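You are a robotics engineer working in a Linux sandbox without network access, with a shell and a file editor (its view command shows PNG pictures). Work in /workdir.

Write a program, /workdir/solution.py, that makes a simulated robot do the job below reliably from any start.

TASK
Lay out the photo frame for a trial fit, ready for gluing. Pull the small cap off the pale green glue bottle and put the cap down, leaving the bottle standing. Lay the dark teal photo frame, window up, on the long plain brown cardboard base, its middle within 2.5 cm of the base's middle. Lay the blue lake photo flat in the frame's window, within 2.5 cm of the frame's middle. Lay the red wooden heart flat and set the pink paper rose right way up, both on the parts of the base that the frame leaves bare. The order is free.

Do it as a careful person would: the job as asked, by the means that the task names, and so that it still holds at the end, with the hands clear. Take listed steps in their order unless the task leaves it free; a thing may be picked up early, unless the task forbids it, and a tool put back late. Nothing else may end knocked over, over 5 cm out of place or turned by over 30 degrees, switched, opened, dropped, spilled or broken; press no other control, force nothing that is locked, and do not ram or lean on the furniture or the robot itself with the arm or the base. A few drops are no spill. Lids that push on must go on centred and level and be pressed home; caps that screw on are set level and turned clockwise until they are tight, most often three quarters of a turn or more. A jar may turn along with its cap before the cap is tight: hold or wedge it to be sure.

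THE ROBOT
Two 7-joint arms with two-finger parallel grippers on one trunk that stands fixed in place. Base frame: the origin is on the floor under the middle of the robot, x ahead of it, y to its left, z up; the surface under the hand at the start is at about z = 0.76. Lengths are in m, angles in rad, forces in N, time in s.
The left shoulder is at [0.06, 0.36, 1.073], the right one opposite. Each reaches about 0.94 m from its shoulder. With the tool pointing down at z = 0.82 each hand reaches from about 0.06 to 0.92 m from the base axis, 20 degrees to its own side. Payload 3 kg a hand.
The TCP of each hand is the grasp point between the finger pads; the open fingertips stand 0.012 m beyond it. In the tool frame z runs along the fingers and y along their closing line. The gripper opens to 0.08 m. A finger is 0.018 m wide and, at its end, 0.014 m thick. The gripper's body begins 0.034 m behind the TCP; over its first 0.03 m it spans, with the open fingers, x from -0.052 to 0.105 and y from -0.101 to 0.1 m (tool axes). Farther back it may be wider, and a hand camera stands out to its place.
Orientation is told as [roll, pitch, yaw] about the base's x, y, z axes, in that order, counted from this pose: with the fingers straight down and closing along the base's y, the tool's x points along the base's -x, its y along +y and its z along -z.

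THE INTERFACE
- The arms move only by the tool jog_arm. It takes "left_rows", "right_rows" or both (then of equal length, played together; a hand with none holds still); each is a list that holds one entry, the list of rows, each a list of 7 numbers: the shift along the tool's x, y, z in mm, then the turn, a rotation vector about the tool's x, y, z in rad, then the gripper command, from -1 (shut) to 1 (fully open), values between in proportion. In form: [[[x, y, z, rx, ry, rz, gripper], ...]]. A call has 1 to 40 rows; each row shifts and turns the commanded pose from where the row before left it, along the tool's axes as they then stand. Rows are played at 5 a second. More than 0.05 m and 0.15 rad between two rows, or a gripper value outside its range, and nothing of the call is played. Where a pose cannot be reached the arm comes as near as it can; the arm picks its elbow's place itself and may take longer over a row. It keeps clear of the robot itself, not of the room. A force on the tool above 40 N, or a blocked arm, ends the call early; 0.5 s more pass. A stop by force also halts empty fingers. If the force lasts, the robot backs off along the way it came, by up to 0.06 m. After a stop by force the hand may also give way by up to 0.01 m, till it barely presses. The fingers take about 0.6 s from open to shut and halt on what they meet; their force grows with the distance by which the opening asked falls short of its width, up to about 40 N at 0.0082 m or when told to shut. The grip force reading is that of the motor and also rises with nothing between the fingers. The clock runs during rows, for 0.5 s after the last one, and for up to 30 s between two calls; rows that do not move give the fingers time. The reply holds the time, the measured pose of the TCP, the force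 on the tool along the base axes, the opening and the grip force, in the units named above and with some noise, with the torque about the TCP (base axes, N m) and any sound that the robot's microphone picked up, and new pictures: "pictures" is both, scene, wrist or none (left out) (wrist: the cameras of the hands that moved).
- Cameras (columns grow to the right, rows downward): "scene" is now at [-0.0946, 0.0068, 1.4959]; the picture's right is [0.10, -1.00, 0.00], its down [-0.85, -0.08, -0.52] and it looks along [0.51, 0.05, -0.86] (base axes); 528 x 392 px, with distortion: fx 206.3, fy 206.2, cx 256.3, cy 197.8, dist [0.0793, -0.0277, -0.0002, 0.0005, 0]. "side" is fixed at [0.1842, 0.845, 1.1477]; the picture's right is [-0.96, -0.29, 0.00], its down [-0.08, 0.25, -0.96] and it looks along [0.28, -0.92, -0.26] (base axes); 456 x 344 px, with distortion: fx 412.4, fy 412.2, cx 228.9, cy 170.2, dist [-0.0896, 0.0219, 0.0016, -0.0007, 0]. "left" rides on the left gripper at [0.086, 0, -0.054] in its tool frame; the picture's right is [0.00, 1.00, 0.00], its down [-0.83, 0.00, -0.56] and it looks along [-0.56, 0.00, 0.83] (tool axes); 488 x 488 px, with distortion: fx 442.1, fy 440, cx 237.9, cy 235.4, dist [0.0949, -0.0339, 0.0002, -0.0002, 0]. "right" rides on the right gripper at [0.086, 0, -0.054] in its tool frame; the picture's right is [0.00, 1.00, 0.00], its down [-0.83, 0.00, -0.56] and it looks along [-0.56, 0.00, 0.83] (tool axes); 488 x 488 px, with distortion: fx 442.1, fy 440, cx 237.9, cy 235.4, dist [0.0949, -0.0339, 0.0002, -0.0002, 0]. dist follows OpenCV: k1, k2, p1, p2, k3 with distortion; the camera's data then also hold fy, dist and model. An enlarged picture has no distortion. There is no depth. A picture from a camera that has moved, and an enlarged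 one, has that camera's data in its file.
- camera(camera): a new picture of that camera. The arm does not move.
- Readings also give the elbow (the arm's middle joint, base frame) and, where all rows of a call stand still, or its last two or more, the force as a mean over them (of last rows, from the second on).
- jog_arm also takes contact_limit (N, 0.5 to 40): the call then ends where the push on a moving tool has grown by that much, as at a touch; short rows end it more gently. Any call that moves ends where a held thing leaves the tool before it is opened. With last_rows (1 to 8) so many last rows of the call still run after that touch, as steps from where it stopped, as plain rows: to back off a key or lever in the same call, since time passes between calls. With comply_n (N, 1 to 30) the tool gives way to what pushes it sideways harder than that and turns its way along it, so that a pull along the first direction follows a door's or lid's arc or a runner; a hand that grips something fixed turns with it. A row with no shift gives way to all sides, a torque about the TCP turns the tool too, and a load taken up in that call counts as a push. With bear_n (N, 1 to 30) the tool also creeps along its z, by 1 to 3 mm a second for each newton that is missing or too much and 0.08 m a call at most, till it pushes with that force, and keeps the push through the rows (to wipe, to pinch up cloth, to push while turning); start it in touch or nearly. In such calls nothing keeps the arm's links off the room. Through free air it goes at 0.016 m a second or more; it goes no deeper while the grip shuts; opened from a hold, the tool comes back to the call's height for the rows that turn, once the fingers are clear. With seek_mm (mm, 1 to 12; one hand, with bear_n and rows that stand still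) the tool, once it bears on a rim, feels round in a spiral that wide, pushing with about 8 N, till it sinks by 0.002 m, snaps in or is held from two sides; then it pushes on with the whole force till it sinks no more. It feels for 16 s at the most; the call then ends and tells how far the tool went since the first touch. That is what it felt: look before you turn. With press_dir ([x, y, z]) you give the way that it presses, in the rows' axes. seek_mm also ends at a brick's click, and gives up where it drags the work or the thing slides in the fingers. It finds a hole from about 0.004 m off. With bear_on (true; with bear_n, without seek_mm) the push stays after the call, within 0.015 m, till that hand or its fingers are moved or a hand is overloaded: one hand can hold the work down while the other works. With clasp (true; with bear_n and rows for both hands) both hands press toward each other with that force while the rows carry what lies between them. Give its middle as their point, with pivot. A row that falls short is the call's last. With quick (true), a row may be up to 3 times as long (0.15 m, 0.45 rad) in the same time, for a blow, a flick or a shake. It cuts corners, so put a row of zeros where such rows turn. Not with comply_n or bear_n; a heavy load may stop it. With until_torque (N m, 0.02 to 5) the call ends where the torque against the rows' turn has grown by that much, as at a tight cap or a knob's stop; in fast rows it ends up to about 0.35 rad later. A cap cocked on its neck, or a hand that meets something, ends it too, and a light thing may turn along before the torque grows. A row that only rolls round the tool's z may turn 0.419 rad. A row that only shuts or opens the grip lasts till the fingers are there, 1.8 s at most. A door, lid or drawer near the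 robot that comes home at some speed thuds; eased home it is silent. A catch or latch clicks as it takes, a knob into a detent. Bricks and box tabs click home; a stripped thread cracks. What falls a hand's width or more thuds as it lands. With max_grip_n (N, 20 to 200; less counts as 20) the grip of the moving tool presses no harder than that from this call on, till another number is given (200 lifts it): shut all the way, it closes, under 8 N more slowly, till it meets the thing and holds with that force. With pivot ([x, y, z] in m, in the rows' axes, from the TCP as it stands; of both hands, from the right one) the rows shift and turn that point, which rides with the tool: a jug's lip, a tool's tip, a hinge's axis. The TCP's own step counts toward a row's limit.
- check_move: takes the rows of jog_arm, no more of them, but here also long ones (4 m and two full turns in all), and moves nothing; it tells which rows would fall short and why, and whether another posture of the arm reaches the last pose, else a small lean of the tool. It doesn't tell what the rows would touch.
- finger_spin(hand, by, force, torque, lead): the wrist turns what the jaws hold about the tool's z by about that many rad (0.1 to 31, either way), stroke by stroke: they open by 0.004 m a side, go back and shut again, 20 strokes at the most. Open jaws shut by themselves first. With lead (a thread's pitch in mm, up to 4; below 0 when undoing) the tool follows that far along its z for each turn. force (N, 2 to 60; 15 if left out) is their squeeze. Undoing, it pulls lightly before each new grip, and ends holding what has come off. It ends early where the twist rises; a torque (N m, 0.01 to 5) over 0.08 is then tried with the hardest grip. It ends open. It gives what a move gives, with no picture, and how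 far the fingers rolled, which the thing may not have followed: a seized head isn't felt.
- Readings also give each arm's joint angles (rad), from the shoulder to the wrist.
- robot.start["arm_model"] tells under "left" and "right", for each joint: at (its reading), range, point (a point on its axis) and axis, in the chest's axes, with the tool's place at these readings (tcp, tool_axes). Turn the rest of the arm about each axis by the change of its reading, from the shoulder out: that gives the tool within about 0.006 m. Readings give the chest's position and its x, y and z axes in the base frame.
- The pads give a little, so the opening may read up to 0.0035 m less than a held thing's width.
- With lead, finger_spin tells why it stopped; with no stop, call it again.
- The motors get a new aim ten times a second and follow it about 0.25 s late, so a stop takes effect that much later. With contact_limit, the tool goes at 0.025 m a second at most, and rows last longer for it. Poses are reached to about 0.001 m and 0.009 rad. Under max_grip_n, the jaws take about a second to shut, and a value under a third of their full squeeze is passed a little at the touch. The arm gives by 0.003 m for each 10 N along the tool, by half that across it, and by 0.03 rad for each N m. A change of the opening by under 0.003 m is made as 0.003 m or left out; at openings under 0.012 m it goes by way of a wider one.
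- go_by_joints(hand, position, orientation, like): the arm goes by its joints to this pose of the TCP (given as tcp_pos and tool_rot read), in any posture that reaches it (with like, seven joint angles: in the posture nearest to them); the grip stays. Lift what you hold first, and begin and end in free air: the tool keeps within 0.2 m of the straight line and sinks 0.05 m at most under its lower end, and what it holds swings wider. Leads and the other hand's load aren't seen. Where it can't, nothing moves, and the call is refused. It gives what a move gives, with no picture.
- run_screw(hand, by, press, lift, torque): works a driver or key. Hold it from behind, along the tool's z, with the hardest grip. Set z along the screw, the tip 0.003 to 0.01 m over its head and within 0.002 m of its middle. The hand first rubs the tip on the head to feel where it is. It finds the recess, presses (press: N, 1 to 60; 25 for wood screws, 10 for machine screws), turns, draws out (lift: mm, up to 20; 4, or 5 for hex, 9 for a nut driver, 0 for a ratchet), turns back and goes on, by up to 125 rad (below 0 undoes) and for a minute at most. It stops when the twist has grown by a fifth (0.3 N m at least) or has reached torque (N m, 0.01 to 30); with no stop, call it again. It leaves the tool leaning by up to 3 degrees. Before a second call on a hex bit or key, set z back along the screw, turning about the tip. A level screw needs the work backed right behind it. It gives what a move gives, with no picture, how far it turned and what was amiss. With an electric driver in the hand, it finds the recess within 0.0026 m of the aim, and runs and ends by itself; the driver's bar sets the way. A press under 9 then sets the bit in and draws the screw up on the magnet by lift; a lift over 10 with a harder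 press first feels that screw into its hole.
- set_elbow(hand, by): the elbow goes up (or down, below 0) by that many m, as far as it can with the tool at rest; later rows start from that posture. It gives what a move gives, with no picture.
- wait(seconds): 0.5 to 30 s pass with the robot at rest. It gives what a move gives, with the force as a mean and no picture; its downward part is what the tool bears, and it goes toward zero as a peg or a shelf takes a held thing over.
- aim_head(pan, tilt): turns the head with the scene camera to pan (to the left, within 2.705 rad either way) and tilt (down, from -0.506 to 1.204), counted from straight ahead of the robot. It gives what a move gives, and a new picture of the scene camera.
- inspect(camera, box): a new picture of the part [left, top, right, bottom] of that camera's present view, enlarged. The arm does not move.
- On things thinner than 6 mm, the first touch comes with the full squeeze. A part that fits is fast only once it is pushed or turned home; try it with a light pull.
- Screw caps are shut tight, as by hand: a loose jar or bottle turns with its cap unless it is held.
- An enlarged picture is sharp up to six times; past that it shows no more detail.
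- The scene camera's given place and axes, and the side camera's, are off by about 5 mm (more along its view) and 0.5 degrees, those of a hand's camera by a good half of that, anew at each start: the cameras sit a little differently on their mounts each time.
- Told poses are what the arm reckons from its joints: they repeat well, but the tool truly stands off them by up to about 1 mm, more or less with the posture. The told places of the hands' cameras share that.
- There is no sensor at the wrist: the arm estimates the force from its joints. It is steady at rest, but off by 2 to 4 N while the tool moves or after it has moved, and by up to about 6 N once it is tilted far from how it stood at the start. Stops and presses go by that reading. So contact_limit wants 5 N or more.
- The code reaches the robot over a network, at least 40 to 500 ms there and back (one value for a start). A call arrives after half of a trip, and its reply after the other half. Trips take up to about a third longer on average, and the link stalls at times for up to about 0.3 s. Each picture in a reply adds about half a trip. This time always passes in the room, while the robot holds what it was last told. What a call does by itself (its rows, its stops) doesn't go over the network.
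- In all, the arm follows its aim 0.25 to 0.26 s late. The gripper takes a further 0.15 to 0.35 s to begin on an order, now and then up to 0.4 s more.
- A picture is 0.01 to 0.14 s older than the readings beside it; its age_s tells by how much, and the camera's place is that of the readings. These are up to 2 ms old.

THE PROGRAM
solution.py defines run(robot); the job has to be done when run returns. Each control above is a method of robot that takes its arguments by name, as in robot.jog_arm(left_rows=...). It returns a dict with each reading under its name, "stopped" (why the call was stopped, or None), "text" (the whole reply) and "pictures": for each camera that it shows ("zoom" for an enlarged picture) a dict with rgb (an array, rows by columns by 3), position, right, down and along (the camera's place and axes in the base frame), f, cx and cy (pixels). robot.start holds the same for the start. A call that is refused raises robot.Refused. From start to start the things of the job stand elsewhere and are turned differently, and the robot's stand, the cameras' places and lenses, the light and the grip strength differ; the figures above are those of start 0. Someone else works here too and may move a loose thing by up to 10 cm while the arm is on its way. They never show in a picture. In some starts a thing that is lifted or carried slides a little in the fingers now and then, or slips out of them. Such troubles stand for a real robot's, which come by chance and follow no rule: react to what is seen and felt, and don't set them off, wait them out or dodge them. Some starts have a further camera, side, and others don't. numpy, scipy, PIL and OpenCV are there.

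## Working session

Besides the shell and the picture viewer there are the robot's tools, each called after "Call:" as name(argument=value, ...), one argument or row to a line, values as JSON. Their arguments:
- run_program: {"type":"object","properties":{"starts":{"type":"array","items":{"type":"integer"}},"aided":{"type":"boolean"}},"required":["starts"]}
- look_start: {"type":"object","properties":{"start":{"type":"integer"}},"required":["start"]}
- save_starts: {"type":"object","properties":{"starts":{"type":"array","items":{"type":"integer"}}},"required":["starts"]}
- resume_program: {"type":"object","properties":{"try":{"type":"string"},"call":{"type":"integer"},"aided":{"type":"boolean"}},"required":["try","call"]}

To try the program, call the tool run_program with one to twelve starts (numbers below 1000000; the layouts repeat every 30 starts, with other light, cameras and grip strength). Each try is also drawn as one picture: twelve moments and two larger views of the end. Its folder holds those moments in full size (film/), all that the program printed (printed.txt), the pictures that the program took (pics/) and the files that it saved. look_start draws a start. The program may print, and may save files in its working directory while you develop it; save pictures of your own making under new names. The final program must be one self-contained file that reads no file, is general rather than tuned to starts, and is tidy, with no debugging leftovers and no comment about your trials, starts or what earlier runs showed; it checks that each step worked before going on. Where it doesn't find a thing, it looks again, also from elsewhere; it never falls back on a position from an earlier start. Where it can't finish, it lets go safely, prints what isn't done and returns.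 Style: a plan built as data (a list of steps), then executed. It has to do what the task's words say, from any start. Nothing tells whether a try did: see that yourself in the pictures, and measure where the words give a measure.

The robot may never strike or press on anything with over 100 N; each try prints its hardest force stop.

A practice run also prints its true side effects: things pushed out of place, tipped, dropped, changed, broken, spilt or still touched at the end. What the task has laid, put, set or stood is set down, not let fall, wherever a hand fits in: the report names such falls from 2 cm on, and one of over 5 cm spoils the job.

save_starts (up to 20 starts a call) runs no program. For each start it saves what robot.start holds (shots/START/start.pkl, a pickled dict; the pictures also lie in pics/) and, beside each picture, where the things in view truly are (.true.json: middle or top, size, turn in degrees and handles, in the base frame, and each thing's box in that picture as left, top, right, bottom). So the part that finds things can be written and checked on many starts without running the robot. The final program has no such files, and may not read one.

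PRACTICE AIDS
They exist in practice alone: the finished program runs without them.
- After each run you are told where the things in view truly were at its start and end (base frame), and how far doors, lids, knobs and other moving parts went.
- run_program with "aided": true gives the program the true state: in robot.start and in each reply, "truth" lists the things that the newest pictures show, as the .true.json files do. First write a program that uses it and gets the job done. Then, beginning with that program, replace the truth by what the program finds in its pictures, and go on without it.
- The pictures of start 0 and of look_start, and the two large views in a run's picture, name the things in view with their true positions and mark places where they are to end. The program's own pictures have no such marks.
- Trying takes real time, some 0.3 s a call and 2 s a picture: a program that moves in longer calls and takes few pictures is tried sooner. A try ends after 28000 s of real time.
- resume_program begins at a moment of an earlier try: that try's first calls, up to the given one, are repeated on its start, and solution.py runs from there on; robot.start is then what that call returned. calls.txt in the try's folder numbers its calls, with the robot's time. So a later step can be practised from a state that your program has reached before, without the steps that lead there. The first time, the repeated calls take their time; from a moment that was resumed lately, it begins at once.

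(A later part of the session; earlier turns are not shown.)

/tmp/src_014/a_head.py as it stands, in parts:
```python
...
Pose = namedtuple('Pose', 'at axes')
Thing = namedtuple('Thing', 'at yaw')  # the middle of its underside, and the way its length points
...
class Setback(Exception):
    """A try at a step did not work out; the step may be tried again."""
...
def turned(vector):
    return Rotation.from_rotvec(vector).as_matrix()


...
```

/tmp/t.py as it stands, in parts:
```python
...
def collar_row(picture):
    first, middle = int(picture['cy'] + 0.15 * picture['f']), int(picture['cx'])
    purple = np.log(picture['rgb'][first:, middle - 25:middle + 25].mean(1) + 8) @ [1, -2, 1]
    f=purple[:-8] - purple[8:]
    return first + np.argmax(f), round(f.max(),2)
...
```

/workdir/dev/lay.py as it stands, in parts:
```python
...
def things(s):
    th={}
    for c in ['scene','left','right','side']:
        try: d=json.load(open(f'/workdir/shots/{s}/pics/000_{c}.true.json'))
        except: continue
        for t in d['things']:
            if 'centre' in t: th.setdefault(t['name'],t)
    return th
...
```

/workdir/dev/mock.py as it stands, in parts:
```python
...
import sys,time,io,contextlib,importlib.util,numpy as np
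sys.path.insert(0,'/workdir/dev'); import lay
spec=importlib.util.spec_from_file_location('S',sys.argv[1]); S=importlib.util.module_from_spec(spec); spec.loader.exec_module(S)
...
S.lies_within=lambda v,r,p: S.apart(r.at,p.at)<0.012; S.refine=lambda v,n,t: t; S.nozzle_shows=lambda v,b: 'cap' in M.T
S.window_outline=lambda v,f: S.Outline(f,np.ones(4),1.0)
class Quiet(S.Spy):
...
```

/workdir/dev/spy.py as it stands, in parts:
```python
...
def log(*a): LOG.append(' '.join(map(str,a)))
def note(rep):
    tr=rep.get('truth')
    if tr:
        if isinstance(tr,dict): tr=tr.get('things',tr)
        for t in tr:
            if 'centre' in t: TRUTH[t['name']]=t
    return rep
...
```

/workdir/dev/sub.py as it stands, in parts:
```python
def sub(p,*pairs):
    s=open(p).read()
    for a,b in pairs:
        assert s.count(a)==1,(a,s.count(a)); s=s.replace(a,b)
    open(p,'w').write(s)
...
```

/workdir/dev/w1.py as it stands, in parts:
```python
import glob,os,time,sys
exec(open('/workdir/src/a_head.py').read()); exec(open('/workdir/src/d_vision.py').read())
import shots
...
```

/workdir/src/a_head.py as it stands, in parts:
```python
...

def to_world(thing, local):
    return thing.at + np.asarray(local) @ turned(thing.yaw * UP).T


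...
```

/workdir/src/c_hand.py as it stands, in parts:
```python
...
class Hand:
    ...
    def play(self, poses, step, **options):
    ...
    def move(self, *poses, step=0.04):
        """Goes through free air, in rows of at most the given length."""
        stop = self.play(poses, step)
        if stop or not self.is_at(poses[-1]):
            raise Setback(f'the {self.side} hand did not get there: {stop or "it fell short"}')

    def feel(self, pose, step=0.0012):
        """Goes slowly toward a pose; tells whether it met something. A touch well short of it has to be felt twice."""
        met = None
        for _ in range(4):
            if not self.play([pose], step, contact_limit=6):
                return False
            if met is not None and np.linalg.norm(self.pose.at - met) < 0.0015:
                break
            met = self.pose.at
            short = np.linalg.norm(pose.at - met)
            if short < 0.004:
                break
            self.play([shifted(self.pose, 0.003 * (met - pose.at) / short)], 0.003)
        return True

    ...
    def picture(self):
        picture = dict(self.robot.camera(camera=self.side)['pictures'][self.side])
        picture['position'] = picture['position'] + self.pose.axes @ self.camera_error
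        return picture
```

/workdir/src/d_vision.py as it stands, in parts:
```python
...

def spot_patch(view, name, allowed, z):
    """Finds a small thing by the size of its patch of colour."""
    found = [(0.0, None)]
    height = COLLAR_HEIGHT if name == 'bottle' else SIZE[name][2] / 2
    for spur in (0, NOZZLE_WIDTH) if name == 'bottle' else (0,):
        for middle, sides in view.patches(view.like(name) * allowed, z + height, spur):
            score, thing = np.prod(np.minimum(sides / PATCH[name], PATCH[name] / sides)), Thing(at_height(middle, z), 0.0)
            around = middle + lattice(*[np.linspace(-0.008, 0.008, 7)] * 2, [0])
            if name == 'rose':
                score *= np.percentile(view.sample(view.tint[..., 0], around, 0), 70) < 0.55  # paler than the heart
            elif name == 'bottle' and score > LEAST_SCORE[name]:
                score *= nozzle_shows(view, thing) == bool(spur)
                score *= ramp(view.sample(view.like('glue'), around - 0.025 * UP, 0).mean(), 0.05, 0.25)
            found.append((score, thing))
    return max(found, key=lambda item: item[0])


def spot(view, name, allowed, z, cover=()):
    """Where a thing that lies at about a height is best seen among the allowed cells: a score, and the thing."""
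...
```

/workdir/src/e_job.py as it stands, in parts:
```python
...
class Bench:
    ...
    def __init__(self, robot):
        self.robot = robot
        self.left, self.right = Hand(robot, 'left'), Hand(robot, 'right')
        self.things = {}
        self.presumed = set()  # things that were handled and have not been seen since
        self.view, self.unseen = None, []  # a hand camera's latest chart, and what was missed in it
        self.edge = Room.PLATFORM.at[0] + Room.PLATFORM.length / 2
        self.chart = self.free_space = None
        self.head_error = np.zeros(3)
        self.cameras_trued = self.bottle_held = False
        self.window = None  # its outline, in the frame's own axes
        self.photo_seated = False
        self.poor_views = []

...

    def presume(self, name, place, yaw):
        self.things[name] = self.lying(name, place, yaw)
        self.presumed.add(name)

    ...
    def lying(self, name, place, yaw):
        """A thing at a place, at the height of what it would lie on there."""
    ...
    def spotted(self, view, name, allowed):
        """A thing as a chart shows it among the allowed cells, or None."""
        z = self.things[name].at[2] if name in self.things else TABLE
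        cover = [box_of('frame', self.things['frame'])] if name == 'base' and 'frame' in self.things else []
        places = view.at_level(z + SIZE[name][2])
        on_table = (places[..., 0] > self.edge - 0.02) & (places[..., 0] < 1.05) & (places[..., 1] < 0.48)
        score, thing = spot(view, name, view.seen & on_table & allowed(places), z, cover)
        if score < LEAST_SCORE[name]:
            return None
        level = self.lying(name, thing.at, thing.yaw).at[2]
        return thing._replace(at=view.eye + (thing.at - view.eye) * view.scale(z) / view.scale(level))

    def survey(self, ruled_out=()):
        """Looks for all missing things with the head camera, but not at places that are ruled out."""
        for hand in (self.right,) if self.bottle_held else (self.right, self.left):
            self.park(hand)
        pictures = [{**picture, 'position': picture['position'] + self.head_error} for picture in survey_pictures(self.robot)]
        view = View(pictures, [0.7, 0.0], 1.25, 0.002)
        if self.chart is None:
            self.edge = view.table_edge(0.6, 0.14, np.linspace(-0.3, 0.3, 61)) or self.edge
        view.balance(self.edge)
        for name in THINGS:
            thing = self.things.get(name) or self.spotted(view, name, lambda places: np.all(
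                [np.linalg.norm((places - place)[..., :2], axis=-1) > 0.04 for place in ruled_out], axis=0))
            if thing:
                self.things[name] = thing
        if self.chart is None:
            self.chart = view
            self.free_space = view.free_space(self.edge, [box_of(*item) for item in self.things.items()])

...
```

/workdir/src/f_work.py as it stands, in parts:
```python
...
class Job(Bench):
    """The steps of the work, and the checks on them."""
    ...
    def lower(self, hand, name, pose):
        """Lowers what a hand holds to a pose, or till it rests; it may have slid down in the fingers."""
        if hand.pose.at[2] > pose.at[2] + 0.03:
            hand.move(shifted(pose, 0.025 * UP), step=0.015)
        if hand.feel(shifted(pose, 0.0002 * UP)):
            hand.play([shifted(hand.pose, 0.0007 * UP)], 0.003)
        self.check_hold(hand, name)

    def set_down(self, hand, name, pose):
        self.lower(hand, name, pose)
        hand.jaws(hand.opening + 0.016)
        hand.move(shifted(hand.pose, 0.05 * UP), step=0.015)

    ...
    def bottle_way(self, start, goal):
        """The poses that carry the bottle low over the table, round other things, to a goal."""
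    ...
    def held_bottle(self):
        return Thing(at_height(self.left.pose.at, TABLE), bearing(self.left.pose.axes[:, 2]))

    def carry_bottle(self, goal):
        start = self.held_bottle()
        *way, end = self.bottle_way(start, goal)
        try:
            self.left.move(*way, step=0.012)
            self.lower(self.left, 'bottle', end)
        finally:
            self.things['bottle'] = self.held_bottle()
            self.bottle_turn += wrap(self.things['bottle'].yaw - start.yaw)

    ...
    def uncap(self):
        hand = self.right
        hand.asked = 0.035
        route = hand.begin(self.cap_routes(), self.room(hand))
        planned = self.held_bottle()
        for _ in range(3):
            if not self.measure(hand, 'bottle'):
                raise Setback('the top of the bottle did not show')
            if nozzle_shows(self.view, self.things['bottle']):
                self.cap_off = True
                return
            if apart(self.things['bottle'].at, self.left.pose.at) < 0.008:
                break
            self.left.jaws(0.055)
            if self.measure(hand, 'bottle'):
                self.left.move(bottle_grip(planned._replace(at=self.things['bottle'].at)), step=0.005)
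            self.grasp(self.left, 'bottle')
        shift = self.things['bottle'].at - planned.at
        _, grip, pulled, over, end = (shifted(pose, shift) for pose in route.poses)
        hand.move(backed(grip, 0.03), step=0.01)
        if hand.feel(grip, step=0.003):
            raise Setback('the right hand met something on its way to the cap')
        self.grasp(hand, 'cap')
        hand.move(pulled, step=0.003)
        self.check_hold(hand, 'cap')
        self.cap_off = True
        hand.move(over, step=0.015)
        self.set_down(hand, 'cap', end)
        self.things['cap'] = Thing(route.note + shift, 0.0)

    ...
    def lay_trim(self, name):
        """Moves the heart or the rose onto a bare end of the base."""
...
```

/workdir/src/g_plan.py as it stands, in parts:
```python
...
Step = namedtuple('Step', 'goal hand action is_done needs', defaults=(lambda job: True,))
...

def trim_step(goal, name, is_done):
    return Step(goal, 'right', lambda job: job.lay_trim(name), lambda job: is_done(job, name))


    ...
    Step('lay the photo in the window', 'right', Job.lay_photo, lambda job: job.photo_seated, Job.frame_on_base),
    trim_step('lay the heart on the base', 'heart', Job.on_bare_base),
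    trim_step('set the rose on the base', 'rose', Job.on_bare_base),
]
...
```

```bash
cd /workdir; grep -n -B8 -A3 "caught on" runs/020_start4/log.txt | cut -c1-220; echo; grep -n -B12 -A12 "cap is not" runs/020_start10/log.txt | cut -c1-220
```

```text
130-  103 t=210.9 jog r n=20 p=[0.8584, -0.2687, 0.8559] F=[0.8, 1.1, 2.4] op=0.0798 
131- see 104 heart 0.88 [ 0.8709 -0.2862  0.76  ] 87.0 err [-1.1  1.8  0. ] 1.0 
132-  105 t=212.7 jog r n=5 p=[0.8729, -0.2829, 0.7914] F=[1.2, 0.7, 4.0] op=0.0499 
133-  106 t=217.0 jog r n=20 p=[0.8732, -0.2828, 0.775] F=[0.4, -0.4, 3.1] op=0.0499 stopped in row 18 (right hand): the force on the tool changed by as much as was asked; the commanded pose now lies on the row's line, a
134-  107 t=217.8 jog r n=1 p=[0.873, -0.2831, 0.7779] F=[1.3, -1.0, 1.1] op=0.0499 
135-  108 t=219.6 jog r n=9 p=[0.8733, -0.2829, 0.775] F=[1.0, -1.2, 3.0] op=0.0499 stopped in row 6 (right hand): the force on the tool changed by as much as was asked; the commanded pose now lies on the row's line, as 
136-  109 t=220.3 jog r n=1 p=[0.8735, -0.2829, 0.775] F=[1.4, -0.9, 2.3] op=0.0499 
137-  110 t=222.2 jog r n=4 p=[0.8736, -0.2823, 0.7781] F=[1.7, 0.3, 4.7] op=0.0182 stopped in row 3 (right hand): the held thing left the tool; the commanded pose is now the measured one
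138:PRINT Trying to lay the heart on the base: the fingers caught on something at the heart.
139-  111 t=223.6 jog r n=4 p=[0.8734, -0.2824, 0.7786] F=[0.5, 0.4, 4.5] op=0.0 
140-  112 t=224.8 jog r n=2 p=[0.8733, -0.2826, 0.7776] F=[1.4, 0.4, 2.7] op=0.02 
141-  113 t=228.4 jog r n=15 p=[0.8655, -0.2728, 0.971] F=[-1.1, 0.4, 1.2] op=0.02 

45-  37 t=66.9 jog r n=3 p=[0.5037, 0.2712, 0.9097] F=[1.5, -0.9, -0.7] op=0.0356 
46-  38 t=69.5 jog r n=10 p=[0.5037, 0.2895, 0.8854] F=[1.2, -0.6, -0.5] op=0.0356 
47-  39 t=71.7 jog r n=4 p=[0.5033, 0.2893, 0.8855] F=[5.1, -0.4, -0.7] op=0.0135 
48-  40 t=74.3 jog r n=10 p=[0.5023, 0.2895, 0.9136] F=[2.5, -1.0, -1.5] op=0.0135 
49-  41 t=76.3 jog r n=6 p=[0.4332, 0.2493, 0.914] F=[2.8, -1.0, -1.0] op=0.0135 
50-  42 t=78.5 jog r n=8 p=[0.4338, 0.2501, 0.802] F=[2.6, -1.2, 1.4] op=0.0132 
51-  43 t=79.0 jog r n=21 p=[0.4336, 0.25, 0.8019] F=[2.5, -1.1, 1.2] op=0.0 stopped in row 1 (right hand): the held thing left the tool; the commanded pose is now the measured one
52-  44 t=80.0 jog r n=2 p=[0.4336, 0.2501, 0.8046] F=[1.7, -1.0, 0.0] op=0.0 
53-  45 t=82.6 jog r n=23 p=[0.4338, 0.2497, 0.798] F=[2.8, -2.0, 0.9] op=0.0 stopped in row 10 (right hand): the force on the tool changed by as much as was asked; the commanded pose now lies on the row's line, as far a
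54-  46 t=83.4 jog r n=1 p=[0.4335, 0.2498, 0.8004] F=[2.1, -1.9, -0.5] op=0.0 
55-  47 t=85.4 jog r n=20 p=[0.434, 0.2499, 0.7978] F=[1.4, -1.8, 0.6] op=0.0 stopped in row 7 (right hand): the force on the tool changed by as much as was asked; the commanded pose now lies on the row's line, as far al
56-  48 t=86.2 jog r n=1 p=[0.434, 0.2499, 0.7978] F=[1.5, -1.8, 0.1] op=0.0 
57:PRINT Trying to pull the cap off and put it down: the cap is not in the fingers (opening 0.0000 m).
58-  49 t=87.6 jog r n=4 p=[0.434, 0.2499, 0.7978] F=[1.4, -1.8, 0.1] op=0.0 
59-  50 t=89.0 jog r n=2 p=[0.4339, 0.25, 0.7989] F=[1.6, -2.2, -0.8] op=0.0201 
60-  51 t=92.3 jog r n=13 p=[0.434, 0.2329, 0.9699] F=[0.7, -2.1, -1.6] op=0.0201 
61-STEP lay the frame on the base 51
62-  52 t=95.9 jog r n=14 p=[0.7297, -0.1984, 1.0068] F=[0.2, 1.0, -2.5] op=0.0799 
63- see 53 base 0.92 [ 0.6289 -0.2606  0.76  ] 85.0 err [-0.1  1.4  0. ] -0.0 
64- see 53 heart 0.92 [ 0.7402 -0.2829  0.76  ] 177.0 err [-2.8 -0.9  0. ] 1.0 
65-  54 t=98.7 jog r n=8 p=[0.4898, -0.0065, 0.9252] F=[0.9, -1.8, -0.6] op=0.0799 
66- see 55 frame 0.93 [ 0.4283 -0.0056  0.76  ] 0.4 err [-2.7  0.4  0. ] 0.4 
67- window [-0.8 -1.3] [0.9 1.  1.  1. ] 1.002 seated False
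68-  56 t=101.5 jog r n=9 p=[0.428, -0.0508, 0.8037] F=[0.9, -1.2, -0.6] op=0.0399 
69-  57 t=105.8 jog r n=18 p=[0.4288, -0.0508, 0.7787] F=[0.9, -0.6, 0.3] op=0.0399 
```

```bash
cd /workdir; cat /tmp/chaos_plan.py; cat > /tmp/ed.py <<'E'
import sys; sys.path.insert(0,'/workdir/dev')
from sub import *
sub('/workdir/src/a_head.py',('''def to_world(thing, local):''','''def legs(poses, length):
    """The poses that cut a way of straight moves into legs of at most a length."""
    for start, end in zip(poses, poses[1:]):
        turn = Rotation.from_matrix(start.axes.T @ end.axes).as_rotvec()
        count = int(1 + np.linalg.norm(end.at - start.at) / length)
        for part in np.arange(1, count + 1) / count:
            yield Pose(start.at + part * (end.at - start.at), start.axes @ turned(part * turn))


def to_world(thing, local):'''))
sub('/workdir/src/d_vision.py',('''def spot_patch(view''','''def collar_row(picture):
    """The row of the hand camera's picture in which the collar of a held bottle ends."""
    first, middle = int(picture['cy'] + 0.15 * picture['f']), int(picture['cx'])
    purple = np.log(picture['rgb'][first:, middle - 25:middle + 25].mean(1) + 8) @ [1, -2, 1]
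    return first + np.argmax(purple[:-8] - purple[8:])


def spot_patch(view'''))
sub('/workdir/src/c_hand.py',('''            if not self.play([pose], step, contact_limit=6):
                return False
            if met is not None and np.linalg.norm(self.pose.at - met) < 0.0015:
''','''            stop = self.play([pose], step, contact_limit=6)
            if not stop:
                return False
            if 'left the tool' in stop or (met is not None and np.linalg.norm(self.pose.at - met) < 0.0015):
'''))
sub('/workdir/src/f_work.py',('''        start = self.held_bottle()
        *way, end = self.bottle_way(start, goal)
        try:
            self.left.move(*way, step=0.012)
            self.lower(self.left, 'bottle', end)
        finally:
            self.things['bottle'] = self.held_bottle()
''','''        """Watches the bottle on its way: once it has slid down in the fingers it would drag on the table and tip."""
        hand, start = self.left, self.held_bottle()
        *way, end = self.bottle_way(start, goal)
        collar = collar_row(hand.picture())
        try:
            for pose in legs([hand.pose, *way], 0.016):
                hand.move(pose, step=0.009)
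                if abs(collar_row(hand.picture()) - collar) > 20:
                    raise Setback('the bottle has shifted in the fingers')
            self.lower(hand, 'bottle', end)
        finally:
            self.note('bottle', self.held_bottle())
'''),
('''        self.cap_off = True
        hand.move(over, step=0.015)
        self.set_down(hand, 'cap', end)
        self.things['cap'] = Thing(route.note + shift, 0.0)
''','''        self.cap_off = True
        self.note('cap', Thing(route.note + shift, 0.0))
        hand.move(over, step=0.015)
        self.set_down(hand, 'cap', end)
'''))
sub('/workdir/src/e_job.py',('''    def presume(self, name, place, yaw):
        self.things[name] = self.lying(name, place, yaw)
''','''    def note(self, name, thing):
        self.things[name], self.last_places[name] = thing, thing.at
        self.presumed.discard(name)

    def presume(self, name, place, yaw):
        self.note(name, self.lying(name, place, yaw))
'''),
('''        self.presumed = set()''','''        self.last_places = {}  # where each thing was last seen close up or left; it is not sought far from there
        self.presumed = set()'''),
('''        score, thing = spot(view, name, view.seen & on_table & allowed(places), z, cover)
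''','''        if name in self.last_places:
            on_table &= np.linalg.norm(places - self.last_places[name], axis=-1) < 0.25
        score, thing = spot(view, name, view.seen & on_table & allowed(places), z, cover)
'''),
('''            self.things[name] = thing
            self.presumed.discard(name)
        return bool(thing)''','''            self.note(name, thing)
        return bool(thing)'''))
sub('/workdir/src/g_plan.py',('''def trim_step(goal, name, is_done):
    return Step(goal, 'right', lambda job: job.lay_trim(name), lambda job: is_done(job, name))
''','''def trim_step(goal, name, is_done, *needs):
    return Step(goal, 'right', lambda job: job.lay_trim(name), lambda job: is_done(job, name), *needs)
'''),("""'heart', Job.on_bare_base),""","""'heart', Job.on_bare_base, Job.frame_on_base),"""),("""'rose', Job.on_bare_base),""","""'rose', Job.on_bare_base, Job.frame_on_base),"""))
sub('/workdir/dev/mock.py',("S.window_outline=","S.collar_row=lambda p: 400\nS.window_outline="))
E
python3 /tmp/ed.py && sh dev/mka.sh && sh dev/mk2.sh 0 30
```

```text
CHAOS={0.5343: ('photo', 0.85, [0.03, 0, 0]), 0.5827: ('photo', 0.7, [0, 0, 0]), 0.5731: ('photo', 1, [0, 0.05, 0]), 0.5896: ('photo', 0.4, [0, 0, 0]), 0.5812: ('photo', 1, [0.07, 0, 0.01]), 0.529: ('rose', 0.75, [0, 0, 0]), 0.5264: ('heart', 0.6, [0, 0, 0]), 0.5525: ('frame', 0.7, [0, 0, 0]), 0.6486: ('bottle', 0.5, [0, 0, 0]), 0.5683: ('cap', 1, [0, 0, 0]), 0.6181: ('rose', 1, [0, 0, 0.005]), 0.6146: ('photo', 0.15, [0, 0, 0])}
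30 runs: sim 291.733 calls 199.433 swings 4.73333 at limit 3
```

Call:
run_program(
  starts=[5,7,10,13,14,15,16,18,20,21,24,25],
  aided=true,
)

```text
start 5: the program ran to its end; ended at 326 s after 212 calls; force stops 0; side effects: none; picture: runs/022_start5/film.png
truly, at the start (base frame, m): glue bottle middle [0.687, 0.16, 0.824], turned 105.0 degrees; photo frame middle [0.513, -0.051, 0.765], turned -90.0 degrees; cardboard base top [0.71, -0.234, 0.77], turned -75.0 degrees; lake photo middle [0.8, -0.06, 0.761], its own corners [[0.748, -0.034, 0.76], [0.756, -0.098, 0.76], [0.852, -0.086, 0.76], [0.844, -0.022, 0.76]], 100% lying open; wooden heart middle [0.831, -0.379, 0.762], turned -63.0 degrees; cardboard base middle [0.708, -0.234, 0.765], turned -71.0 degrees; rolled paper rose middle [0.538, -0.293, 0.766], turned 153.0 degrees; glue bottle cap middle [0.687, 0.16, 0.88], turned 105.0 degrees; cardboard dress cut-out middle [0.855, 0.235, 0.762], turned -85.0 degrees
truly, at the end (base frame, m): glue bottle middle [0.689, 0.16, 0.824], turned 105.0 degrees; photo frame middle [0.712, -0.235, 0.775], turned -167.0 degrees; cardboard base top [0.711, -0.235, 0.77], turned -75.0 degrees; lake photo middle [0.71, -0.235, 0.776], its own corners [[0.73, -0.18, 0.774], [0.668, -0.195, 0.774], [0.69, -0.289, 0.774], [0.752, -0.275, 0.774]], 100% lying open; wooden heart middle [0.794, -0.216, 0.772], turned -117.0 degrees; cardboard base middle [0.709, -0.235, 0.765], turned -71.0 degrees; rolled paper rose middle [0.626, -0.253, 0.776], turned 152.0 degrees
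truly, parts that move: printer print key slides from 0 (shut) to 2 (open) mm: -0 at the start, -0 to -0 on the way, -0 at the end; printer power key slides from 0 (shut) to 2 (open) mm: -0 at the start, -0 to -0 on the way, -0 at the end
Trying to lay the frame on the base: the right hand did not get there: stopped in row 16 (right hand): the held thing left the tool; the commanded pose is now the measured one.
All done.

start 7: the program ran to its end; ended at 335 s after 194 calls; force stops 1, the hardest at 40 N; side effects: none; picture: runs/022_start7/film.png
truly, at the start (base frame, m): glue bottle middle [0.712, 0.216, 0.824], turned -69.0 degrees; photo frame middle [0.509, -0.041, 0.765], turned -90.0 degrees; cardboard base top [0.689, -0.205, 0.77], turned 102.0 degrees; lake photo middle [0.8, -0.06, 0.761], its own corners [[0.748, -0.034, 0.76], [0.756, -0.098, 0.76], [0.852, -0.086, 0.76], [0.844, -0.023, 0.76]], 100% lying open; wooden heart middle [0.804, -0.369, 0.762], turned -102.0 degrees; cardboard base middle [0.691, -0.205, 0.765], turned 106.0 degrees; rolled paper rose middle [0.498, -0.252, 0.766], turned -163.0 degrees; glue bottle cap middle [0.712, 0.216, 0.88], turned -69.0 degrees; cardboard dress cut-out middle [0.855, 0.235, 0.762], turned -85.0 degrees; cardboard strut middle [0.9, 0.31, 0.762], turned -102.0 degrees; poppies photo middle [0.775, 0.46, 0.762], its own corners [[0.732, 0.499, 0.76], [0.722, 0.436, 0.76], [0.818, 0.421, 0.76], [0.828, 0.484, 0.76]], 100% lying open
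truly, at the end (base frame, m): glue bottle middle [0.711, 0.216, 0.824], turned -69.0 degrees; photo frame middle [0.691, -0.209, 0.775], turned -170.0 degrees; cardboard base top [0.689, -0.205, 0.77], turned 102.0 degrees; lake photo middle [0.689, -0.208, 0.775], its own corners [[0.713, -0.155, 0.774], [0.65, -0.166, 0.774], [0.666, -0.262, 0.774], [0.729, -0.251, 0.774]], 100% lying open; wooden heart middle [0.769, -0.19, 0.772], turned -50.0 degrees; cardboard base middle [0.691, -0.205, 0.765], turned 106.0 degrees; rolled paper rose middle [0.604, -0.223, 0.776], turned -164.0 degrees
truly, parts that move: printer power key slides from 0 (shut) to 2 (open) mm: -0 at the start, -0 to -0 on the way, -0 at the end
All done.

start 10: the program ran to its end; ended at 332 s after 239 calls; force stops 0; side effects: glue bottle/cap tipped; picture: runs/022_start10/film.png
truly, at the start (base frame, m): glue bottle middle [0.75, 0.106, 0.824], turned 121.0 degrees; photo frame middle [0.431, -0.006, 0.765], turned -90.0 degrees; cardboard base top [0.63, -0.26, 0.77], turned -4.0 degrees; lake photo middle [0.75, -0.11, 0.761], its own corners [[0.698, -0.084, 0.76], [0.706, -0.148, 0.76], [0.802, -0.136, 0.76], [0.794, -0.073, 0.76]], 100% lying open; wooden heart middle [0.743, -0.282, 0.762], turned 86.0 degrees; cardboard base middle [0.629, -0.262, 0.765], turned 0.0 degrees; rolled paper rose middle [0.581, -0.418, 0.766], turned 37.0 degrees; glue bottle cap middle [0.75, 0.106, 0.88], turned 121.0 degrees; cardboard dress cut-out middle [0.805, 0.185, 0.762], turned -85.0 degrees; poppies photo middle [0.725, 0.41, 0.762], its own corners [[0.682, 0.449, 0.76], [0.672, 0.386, 0.76], [0.768, 0.371, 0.76], [0.778, 0.434, 0.76]], 100% lying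 open; cardboard strut middle [0.85, 0.26, 0.762], turned -102.0 degrees
truly, at the end (base frame, m): glue bottle middle [0.751, 0.106, 0.824], turned 122.0 degrees; photo frame middle [0.63, -0.26, 0.775], turned -96.0 degrees; cardboard base top [0.63, -0.26, 0.77], turned -4.0 degrees; lake photo middle [0.634, -0.26, 0.776], its own corners [[0.588, -0.224, 0.774], [0.583, -0.288, 0.774], [0.679, -0.296, 0.774], [0.685, -0.232, 0.774]], 100% lying open; wooden heart middle [0.639, -0.178, 0.772], turned 25.0 degrees; cardboard base middle [0.629, -0.262, 0.765], turned 0.0 degrees; rolled paper rose middle [0.621, -0.345, 0.776], turned 37.0 degrees; glue bottle cap middle [0.465, 0.272, 0.766], turned 90.0 degrees
Trying to hold the bottle: the bottle has shifted in the fingers.
Trying to pull the cap off and put it down: the right hand did not get there: stopped in row 7 (right hand): the held thing left the tool; the commanded pose is now the measured one.
Not done: pull the cap off and put it down.

start 13: the program ran to its end; ended at 327 s after 221 calls; force stops 0; side effects: none; picture: runs/022_start13/film.png
truly, at the start (base frame, m): glue bottle middle [0.581, 0.216, 0.824], turned 5.0 degrees; photo frame middle [0.397, 0.036, 0.765], turned -90.0 degrees; cardboard base top [0.549, -0.201, 0.77], turned 67.0 degrees; lake photo middle [0.65, -0.01, 0.761], its own corners [[0.598, 0.016, 0.76], [0.606, -0.048, 0.76], [0.702, -0.036, 0.76], [0.694, 0.028, 0.76]], 100% lying open; wooden heart middle [0.747, -0.222, 0.762], turned -51.0 degrees; cardboard base middle [0.551, -0.202, 0.765], turned 71.0 degrees; rolled paper rose middle [0.462, -0.346, 0.766], turned 151.0 degrees; glue bottle cap middle [0.581, 0.216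, 0.88], turned 5.0 degrees; cardboard dress cut-out middle [0.705, 0.285, 0.762], turned -85.0 degrees; cardboard strut middle [0.75, 0.36, 0.762], turned -102.0 degrees; poppies photo middle [0.625, 0.51, 0.762], its own corners [[0.582, 0.549, 0.76], [0.572, 0.486, 0.76], [0.668, 0.471, 0.76], [0.678, 0.534, 0.76]], 100% lying open; marked backing board middle [0.76, 0.485, 0.762], turned -4.0 degrees; glue brush middle [0.866, 0.393, 0.765], turned -86.0 degrees; glue pot lid middle [0.965, 0.25, 0.807], turned -90.0 degrees; masking tape roll middle [0.83, -0.2, 0.769], turned -90.0 degrees; paint brush middle [0.904, 0.423, 0.765], turned -93.0 degrees
truly, at the end (base frame, m): glue bottle middle [0.577, 0.218, 0.824], turned 2.0 degrees; photo frame middle [0.551, -0.207, 0.775], turned 155.0 degrees; cardboard base top [0.549, -0.201, 0.77], turned 67.0 degrees; lake photo middle [0.55, -0.207, 0.775], its own corners [[0.6, -0.178, 0.774], [0.543, -0.15, 0.774], [0.5, -0.237, 0.774], [0.557, -0.265, 0.774]], 100% lying open; wooden heart middle [0.628, -0.235, 0.772], turned -111.0 degrees; cardboard base middle [0.551, -0.202, 0.765], turned 71.0 degrees; rolled paper rose middle [0.472, -0.165, 0.776], turned 151.0 degrees; glue bottle cap middle [0.45, 0.273, 0.771], turned -25.0 degrees; poppies photo middle [0.625, 0.51, 0.762], its own corners [[0.582, 0.549, 0.76], [0.572, 0.486, 0.76], [0.668, 0.471, 0.76], [0.678, 0.534, 0.76]], 100% lying open
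truly, parts that move: printer power key slides from 0 (shut) to 2 (open) mm: -0 at the start, -0 to -0 on the way, -0 at the end
Trying to stand the bottle back in its place: the bottle has shifted in the fingers.
All done.

start 14: the program ran to its end; ended at 303 s after 212 calls; force stops 0; side effects: none; picture: runs/022_start14/film.png
truly, at the start (base frame, m): glue bottle middle [0.644, 0.012, 0.824], turned -133.0 degrees; photo frame middle [0.482, -0.029, 0.765], turned -90.0 degrees; cardboard base top [0.594, -0.177, 0.77], turned 80.0 degrees; lake photo middle [0.7, -0.06, 0.761], its own corners [[0.648, -0.034, 0.76], [0.656, -0.098, 0.76], [0.752, -0.086, 0.76], [0.744, -0.023, 0.76]], 100% lying open; wooden heart middle [0.69, -0.288, 0.762], turned -85.0 degrees; cardboard base middle [0.596, -0.178, 0.765], turned 84.0 degrees; rolled paper rose middle [0.443, -0.321, 0.766], turned 75.0 degrees; glue bottle cap middle [0.644, 0.012, 0.88], turned -133.0 degrees; cardboard dress cut-out middle [0.755, 0.235, 0.762], turned -85.0 degrees; cardboard strut middle [0.8, 0.31, 0.762], turned -102.0 degrees; poppies photo middle [0.675, 0.46, 0.762], its own corners [[0.632, 0.499, 0.76], [0.622, 0.436, 0.76], [0.718, 0.421, 0.76], [0.728, 0.484, 0.76]], 100% lying open
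truly, at the end (base frame, m): glue bottle middle [0.646, 0.013, 0.824], turned -132.0 degrees; photo frame middle [0.592, -0.176, 0.775], turned 169.0 degrees; cardboard base top [0.594, -0.177, 0.77], turned 80.0 degrees; lake photo middle [0.591, -0.179, 0.776], its own corners [[0.63, -0.136, 0.774], [0.567, -0.126, 0.774], [0.552, -0.221, 0.774], [0.615, -0.232, 0.774]], 100% lying open; wooden heart middle [0.678, -0.19, 0.772], turned -138.0 degrees; cardboard base middle [0.596, -0.178, 0.765], turned 84.0 degrees; rolled paper rose middle [0.508, -0.162, 0.776], turned 136.0 degrees; glue bottle cap middle [0.451, 0.27, 0.771], turned -161.0 degrees
truly, parts that move: printer power key slides from 0 (shut) to 2 (open) mm: -0 at the start, -0 to -0 on the way, -0 at the end
All done.

start 15: the program ran to its end; ended at 330 s after 252 calls; force stops 0; side effects: none; picture: runs/022_start15/film.png
truly, at the start (base frame, m): glue bottle middle [0.886, 0.096, 0.824], turned 71.0 degrees; photo frame middle [0.526, 0.093, 0.765], turned -90.0 degrees; cardboard base top [0.68, -0.21, 0.77], turned -4.0 degrees; lake photo middle [0.8, -0.06, 0.761], its own corners [[0.748, -0.034, 0.76], [0.756, -0.098, 0.76], [0.852, -0.086, 0.76], [0.844, -0.023, 0.76]], 100% lying open; wooden heart middle [0.851, -0.245, 0.762], turned 12.0 degrees; cardboard base middle [0.679, -0.212, 0.765], turned 0.0 degrees; rolled paper rose middle [0.54, -0.276, 0.766], turned -3.0 degrees; glue bottle cap middle [0.886, 0.096, 0.88], turned 71.0 degrees; poppies photo middle [0.775, 0.46, 0.762], its own corners [[0.732, 0.499, 0.76], [0.722, 0.436, 0.76], [0.818, 0.421, 0.76], [0.828, 0.484, 0.76]], 100% lying open; cardboard dress cut-out middle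 [0.855, 0.235, 0.762], turned -85.0 degrees; cardboard strut middle [0.9, 0.31, 0.762], turned -102.0 degrees
truly, at the end (base frame, m): glue bottle middle [0.886, 0.095, 0.824], turned 70.0 degrees; photo frame middle [0.681, -0.209, 0.775], turned -95.0 degrees; cardboard base top [0.68, -0.21, 0.77], turned -4.0 degrees; lake photo middle [0.684, -0.21, 0.775], its own corners [[0.639, -0.174, 0.774], [0.634, -0.238, 0.774], [0.73, -0.245, 0.774], [0.735, -0.182, 0.774]], 100% lying open; wooden heart middle [0.689, -0.127, 0.772], turned -43.0 degrees; cardboard base middle [0.679, -0.212, 0.765], turned 0.0 degrees; rolled paper rose middle [0.673, -0.296, 0.776], turned 4.0 degrees
truly, parts that move: printer power key slides from 0 (shut) to 2 (open) mm: -0 at the start, -0 to -0 on the way, -0 at the end
Trying to set the rose on the base: the rose is not in the fingers (opening 0.0000 m).
All done.

start 16: the program ran to its end; ended at 299 s after 198 calls; force stops 0; side effects: none; picture: runs/022_start16/film.png
truly, at the start (base frame, m): glue bottle middle [0.752, 0.312, 0.824], turned 27.0 degrees; photo frame middle [0.445, -0.035, 0.765], turned -90.0 degrees; cardboard base top [0.63, -0.21, 0.77], turned -4.0 degrees; lake photo middle [0.75, -0.06, 0.761], its own corners [[0.698, -0.034, 0.76], [0.706, -0.098, 0.76], [0.802, -0.086, 0.76], [0.794, -0.023, 0.76]], 100% lying open; wooden heart middle [0.79, -0.375, 0.762], turned -24.0 degrees; cardboard base middle [0.629, -0.212, 0.765], turned 0.0 degrees; rolled paper rose middle [0.517, -0.373, 0.766], turned 136.0 degrees; glue bottle cap middle [0.752, 0.312, 0.88], turned 27.0 degrees; poppies photo middle [0.725, 0.46, 0.762], its own corners [[0.682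, 0.499, 0.76], [0.672, 0.436, 0.76], [0.768, 0.421, 0.76], [0.778, 0.484, 0.76]], 100% lying open; cardboard dress cut-out middle [0.805, 0.235, 0.762], turned -85.0 degrees; cardboard strut middle [0.85, 0.31, 0.762], turned -102.0 degrees; masking tape roll middle [0.93, -0.25, 0.769], turned -90.0 degrees; marked backing board middle [0.86, 0.435, 0.762], turned -4.0 degrees
truly, at the end (base frame, m): glue bottle middle [0.755, 0.314, 0.824], turned 27.0 degrees; photo frame middle [0.633, -0.21, 0.775], turned -96.0 degrees; cardboard base top [0.63, -0.21, 0.77], turned -4.0 degrees; lake photo middle [0.635, -0.21, 0.776], its own corners [[0.59, -0.173, 0.774], [0.583, -0.237, 0.774], [0.679, -0.247, 0.774], [0.686, -0.183, 0.774]], 100% lying open; wooden heart middle [0.636, -0.127, 0.772], turned -24.0 degrees; cardboard base middle [0.629, -0.212, 0.765], turned 0.0 degrees; rolled paper rose middle [0.623, -0.295, 0.776], turned 136.0 degrees; glue bottle cap middle [0.454, 0.266, 0.771], turned -26.0 degrees
truly, parts that move: printer power key slides from 0 (shut) to 2 (open) mm: -0 at the start, -0 to -0 on the way, -0 at the end; glue gun stand turns from 0 (shut) to 95 (open) degrees: 0.2 at the start, 0.2 to 0.2 on the way, 0.2 at the end
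All done.

start 18: the program ran to its end; ended at 892 s after 473 calls; force stops 0; side effects: glue bottle tipped; glue bottle was pushed out of place; picture: runs/022_start18/film.png
truly, at the start (base frame, m): glue bottle middle [0.751, -0.002, 0.824], turned 105.0 degrees; photo frame middle [0.526, -0.134, 0.765], turned -90.0 degrees; cardboard base top [0.68, -0.26, 0.77], turned -4.0 degrees; lake photo middle [0.8, -0.11, 0.761], its own corners [[0.748, -0.084, 0.76], [0.756, -0.148, 0.76], [0.852, -0.136, 0.76], [0.844, -0.072, 0.76]], 100% lying open; wooden heart middle [0.868, -0.371, 0.762], turned -108.0 degrees; cardboard base middle [0.679, -0.262, 0.765], turned 0.0 degrees; rolled paper rose middle [0.533, -0.46, 0.766], turned -85.0 degrees; glue bottle cap middle [0.751, -0.002, 0.88], turned 105.0 degrees; cardboard dress cut-out middle [0.855, 0.185, 0.762], turned -85.0 degrees; cardboard strut middle [0.9, 0.26, 0.762], turned -102.0 degrees; poppies photo middle [0.775, 0.41, 0.762], its own corners [[0.732, 0.449, 0.76], [0.722, 0.386, 0.76], [0.818, 0.371, 0.76], [0.828, 0.434, 0.76]], 100% lying open; marked backing board middle [0.91, 0.385, 0.762], turned -4.0 degrees
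truly, at the end (base frame, m): glue bottle middle [0.632, 0.16, 0.779], turned 21.0 degrees; photo frame middle [0.685, -0.258, 0.775], turned -95.0 degrees; cardboard base top [0.68, -0.26, 0.77], turned -4.0 degrees; lake photo middle [0.689, -0.258, 0.776], its own corners [[0.644, -0.221, 0.774], [0.637, -0.284, 0.774], [0.734, -0.294, 0.774], [0.74, -0.231, 0.774]], 100% lying open; wooden heart middle [0.689, -0.174, 0.772], turned -45.0 degrees; cardboard base middle [0.679, -0.262, 0.765], turned 0.0 degrees; rolled paper rose middle [0.673, -0.343, 0.776], turned -90.0 degrees
truly, parts that move: glue gun stand turns from 0 (shut) to 95 (open) degrees: 0.2 at the start, 0.2 to 0.2 on the way, 0.2 at the end
Trying to hold the bottle: the bottle has shifted in the fingers.
Trying to hold the bottle: the bottle was not found.
Trying to hold the bottle: the bottle is no longer where it was seen.
Trying to hold the bottle: the bottle is no longer where it was seen.
Trying to hold the bottle: the bottle is no longer where it was seen.
Trying to hold the bottle: the bottle is no longer where it was seen.
Trying to set the rose on the base: the right hand did not get there: stopped in row 8 (right hand): the held thing left the tool; the commanded pose is now the measured one.
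Trying to stand the bottle back in its place: the bottle was not found.
Trying to stand the bottle back in its place: the bottle is no longer where it was seen.
Trying to stand the bottle back in its place: the bottle is no longer where it was seen.
Trying to stand the bottle back in its place: the bottle is no longer where it was seen.
Trying to stand the bottle back in its place: the bottle is no longer where it was seen.
Trying to stand the bottle back in its place: the bottle is no longer where it was seen.
Trying to stand the bottle back in its place: the bottle was not found.
Trying to stand the bottle back in its place: the bottle is no longer where it was seen.
Trying to stand the bottle back in its place: the bottle is no longer where it was seen.
Trying to stand the bottle back in its place: the bottle is no longer where it was seen.
Trying to stand the bottle back in its place: the bottle is no longer where it was seen.
Trying to stand the bottle back in its place: the bottle is no longer where it was seen.
Not done: pull the cap off and put it down; stand the bottle back in its place.

start 20: the program ran to its end; ended at 342 s after 247 calls; force stops 0; side effects: none; picture: runs/022_start20/film.png
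truly, at the start (base frame, m): glue bottle middle [0.875, 0.112, 0.824], turned -31.0 degrees; photo frame middle [0.545, 0.135, 0.765], turned -90.0 degrees; cardboard base top [0.68, -0.16, 0.77], turned -4.0 degrees; lake photo middle [0.8, -0.01, 0.761], its own corners [[0.748, 0.016, 0.76], [0.756, -0.048, 0.76], [0.852, -0.036, 0.76], [0.844, 0.028, 0.76]], 100% lying open; wooden heart middle [0.815, -0.246, 0.762], turned 73.0 degrees; cardboard base middle [0.679, -0.162, 0.765], turned 0.0 degrees; rolled paper rose middle [0.498, -0.261, 0.766], turned -146.0 degrees; glue bottle cap middle [0.875, 0.112, 0.88], turned -31.0 degrees; cardboard dress cut-out middle [0.855, 0.285, 0.762], turned -85.0 degrees; poppies photo middle [0.775, 0.51, 0.762], its own corners [[0.732, 0.549, 0.76], [0.722, 0.486, 0.76], [0.818, 0.471, 0.76], [0.828, 0.534, 0.76]], 100% lying open
truly, at the end (base frame, m): glue bottle middle [0.873, 0.112, 0.824], turned -31.0 degrees; photo frame middle [0.681, -0.162, 0.775], turned -95.0 degrees; cardboard base top [0.68, -0.16, 0.77], turned -4.0 degrees; lake photo middle [0.684, -0.162, 0.776], its own corners [[0.638, -0.127, 0.774], [0.633, -0.19, 0.774], [0.73, -0.198, 0.774], [0.735, -0.134, 0.774]], 100% lying open; wooden heart middle [0.686, -0.076, 0.772], turned 141.0 degrees; cardboard base middle [0.679, -0.162, 0.765], turned 0.0 degrees; rolled paper rose middle [0.673, -0.248, 0.776], turned -146.0 degrees; glue bottle cap middle [0.565, 0.278, 0.771], turned -71.0 degrees
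truly, parts that move: printer power key slides from 0 (shut) to 2 (open) mm: -0 at the start, -0 to -0 on the way, -0 at the end; printer print key slides from 0 (shut) to 2 (open) mm: -0 at the start, -0 to -0 on the way, -0 at the end
Trying to lay the photo in the window: the right hand did not get there: it fell short.
All done.

start 21: the program ran to its end; ended at 322 s after 204 calls; force stops 0; side effects: none; picture: runs/022_start21/film.png
truly, at the start (base frame, m): glue bottle middle [0.78, 0.31, 0.824], turned -132.0 degrees; photo frame middle [0.621, 0.07, 0.765], turned -90.0 degrees; cardboard base top [0.698, -0.178, 0.77], turned 74.0 degrees; lake photo middle [0.8, -0.06, 0.761], its own corners [[0.748, -0.034, 0.76], [0.756, -0.098, 0.76], [0.852, -0.086, 0.76], [0.844, -0.022, 0.76]], 100% lying open; wooden heart middle [0.806, -0.292, 0.762], turned 67.0 degrees; cardboard base middle [0.7, -0.179, 0.765], turned 78.0 degrees; rolled paper rose middle [0.496, -0.281, 0.766], turned 40.0 degrees; glue bottle cap middle [0.78, 0.31, 0.88], turned -132.0 degrees
truly, at the end (base frame, m): glue bottle middle [0.782, 0.313, 0.824], turned -132.0 degrees; photo frame middle [0.696, -0.179, 0.775], turned -17.0 degrees; cardboard base top [0.698, -0.178, 0.77], turned 74.0 degrees; lake photo middle [0.698, -0.181, 0.775], its own corners [[0.742, -0.143, 0.774], [0.681, -0.125, 0.774], [0.653, -0.218, 0.774], [0.714, -0.236, 0.774]], 100% lying open; wooden heart middle [0.784, -0.2, 0.772], turned 68.0 degrees; cardboard base middle [0.7, -0.179, 0.765], turned 78.0 degrees; rolled paper rose middle [0.615, -0.151, 0.776], turned 40.0 degrees
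truly, parts that move: printer power key slides from 0 (shut) to 2 (open) mm: -0 at the start, -0 to -0 on the way, -0 at the end
All done.

start 24: the program ran to its end; ended at 361 s after 261 calls; force stops 0; side effects: none; picture: runs/022_start24/film.png
truly, at the start (base frame, m): glue bottle middle [0.793, 0.116, 0.824], turned -126.0 degrees; photo frame middle [0.346, -0.118, 0.765], turned -90.0 degrees; cardboard base top [0.603, -0.213, 0.77], turned 89.0 degrees; lake photo middle [0.65, -0.11, 0.761], its own corners [[0.598, -0.084, 0.76], [0.606, -0.148, 0.76], [0.702, -0.136, 0.76], [0.694, -0.073, 0.76]], 100% lying open; wooden heart middle [0.667, -0.411, 0.762], turned -22.0 degrees; cardboard base middle [0.605, -0.214, 0.765], turned 93.0 degrees; rolled paper rose middle [0.382, -0.275, 0.766], turned -122.0 degrees; glue bottle cap middle [0.793, 0.116, 0.88], turned -126.0 degrees; cardboard dress cut-out middle [0.705, 0.185, 0.762], turned -85.0 degrees; cardboard strut middle [0.75, 0.26, 0.762], turned -102.0 degrees; masking tape roll middle [0.83, -0.3, 0.769], turned -90.0 degrees; poppies photo middle [0.625, 0.41, 0.762], its own corners [[0.582, 0.449, 0.76], [0.572, 0.386, 0.76], [0.668, 0.371, 0.76], [0.678, 0.434, 0.76]], 100% lying open; marked backing board middle [0.76, 0.385, 0.762], turned -4.0 degrees; green paper sheet middle [0.7, -0.618, 0.762], its own corners [[0.591, -0.473, 0.761], [0.599, -0.768, 0.77], [0.809, -0.761, 0.774], [0.801, -0.467, 0.761]], 100% lying open; glue brush middle [0.866, 0.293, 0.765], turned -86.0 degrees
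truly, at the end (base frame, m): glue bottle middle [0.794, 0.116, 0.824], turned -126.0 degrees; photo frame middle [0.604, -0.212, 0.775], turned 178.0 degrees; cardboard base top [0.603, -0.213, 0.77], turned 89.0 degrees; lake photo middle [0.605, -0.216, 0.776], its own corners [[0.638, -0.168, 0.774], [0.574, -0.166, 0.774], [0.571, -0.263, 0.774], [0.635, -0.265, 0.774]], 100% lying open; wooden heart middle [0.689, -0.213, 0.772], turned 31.0 degrees; cardboard base middle [0.605, -0.214, 0.765], turned 93.0 degrees; rolled paper rose middle [0.517, -0.21, 0.776], turned 179.0 degrees; glue bottle cap middle [0.448, 0.269, 0.771], turned -161.0 degrees; poppies photo middle [0.625, 0.41, 0.762], its own corners [[0.582, 0.449, 0.76], [0.572, 0.386, 0.76], [0.668, 0.371, 0.76], [0.678, 0.434, 0.76]], 100% lying open
truly, parts that move: printer print key slides from 0 (shut) to 2 (open) mm: -0 at the start, -0 to -0 on the way, -0 at the end; printer power key slides from 0 (shut) to 2 (open) mm: -0 at the start, -0 to -0 on the way, -0 at the end
Trying to lay the heart on the base: the heart is not in the fingers (opening 0.0000 m).
All done.

start 25: the program ran to its end; ended at 327 s after 215 calls; force stops 0; side effects: none; picture: runs/022_start25/film.png
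truly, at the start (base frame, m): glue bottle middle [0.635, 0.326, 0.824], turned -74.0 degrees; photo frame middle [0.535, 0.048, 0.765], turned -90.0 degrees; cardboard base top [0.58, -0.21, 0.77], turned -4.0 degrees; lake photo middle [0.7, -0.06, 0.761], its own corners [[0.648, -0.034, 0.76], [0.656, -0.098, 0.76], [0.752, -0.086, 0.76], [0.744, -0.023, 0.76]], 100% lying open; wooden heart middle [0.7, -0.246, 0.762], turned -7.0 degrees; cardboard base middle [0.579, -0.212, 0.765], turned 0.0 degrees; rolled paper rose middle [0.423, -0.299, 0.766], turned -114.0 degrees; glue bottle cap middle [0.635, 0.326, 0.88], turned -74.0 degrees; masking tape roll middle [0.88, -0.25, 0.769], turned -90.0 degrees; poppies photo middle [0.675, 0.46, 0.762], its own corners [[0.632, 0.499, 0.76], [0.622, 0.436, 0.76], [0.718, 0.421, 0.76], [0.728, 0.484, 0.76]], 100% lying open; cardboard dress cut-out middle [0.755, 0.235, 0.762], turned -85.0 degrees; cardboard strut middle [0.8, 0.31, 0.762], turned -102.0 degrees; marked backing board middle [0.81, 0.435, 0.762], turned -4.0 degrees; green paper sheet middle [0.75, -0.568, 0.762], its own corners [[0.641, -0.423, 0.761], [0.649, -0.718, 0.77], [0.859, -0.712, 0.774], [0.851, -0.417, 0.761]], 100% lying open
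truly, at the end (base frame, m): glue bottle middle [0.637, 0.331, 0.824], turned -72.0 degrees; photo frame middle [0.584, -0.209, 0.775], turned -95.0 degrees; cardboard base top [0.58, -0.21, 0.77], turned -4.0 degrees; lake photo middle [0.587, -0.209, 0.776], its own corners [[0.542, -0.173, 0.774], [0.536, -0.237, 0.774], [0.633, -0.245, 0.774], [0.638, -0.181, 0.774]], 100% lying open; wooden heart middle [0.585, -0.124, 0.772], turned -56.0 degrees; cardboard base middle [0.579, -0.212, 0.765], turned 0.0 degrees; rolled paper rose middle [0.572, -0.294, 0.776], turned -115.0 degrees; glue bottle cap middle [0.447, 0.268, 0.771], turned -141.0 degrees
Trying to hold the bottle: the bottle has shifted in the fingers.
Trying to lay the heart on the base: the right hand did not get there: stopped in row 4 (right hand): the held thing left the tool; the commanded pose is now the measured one.
All done.
```

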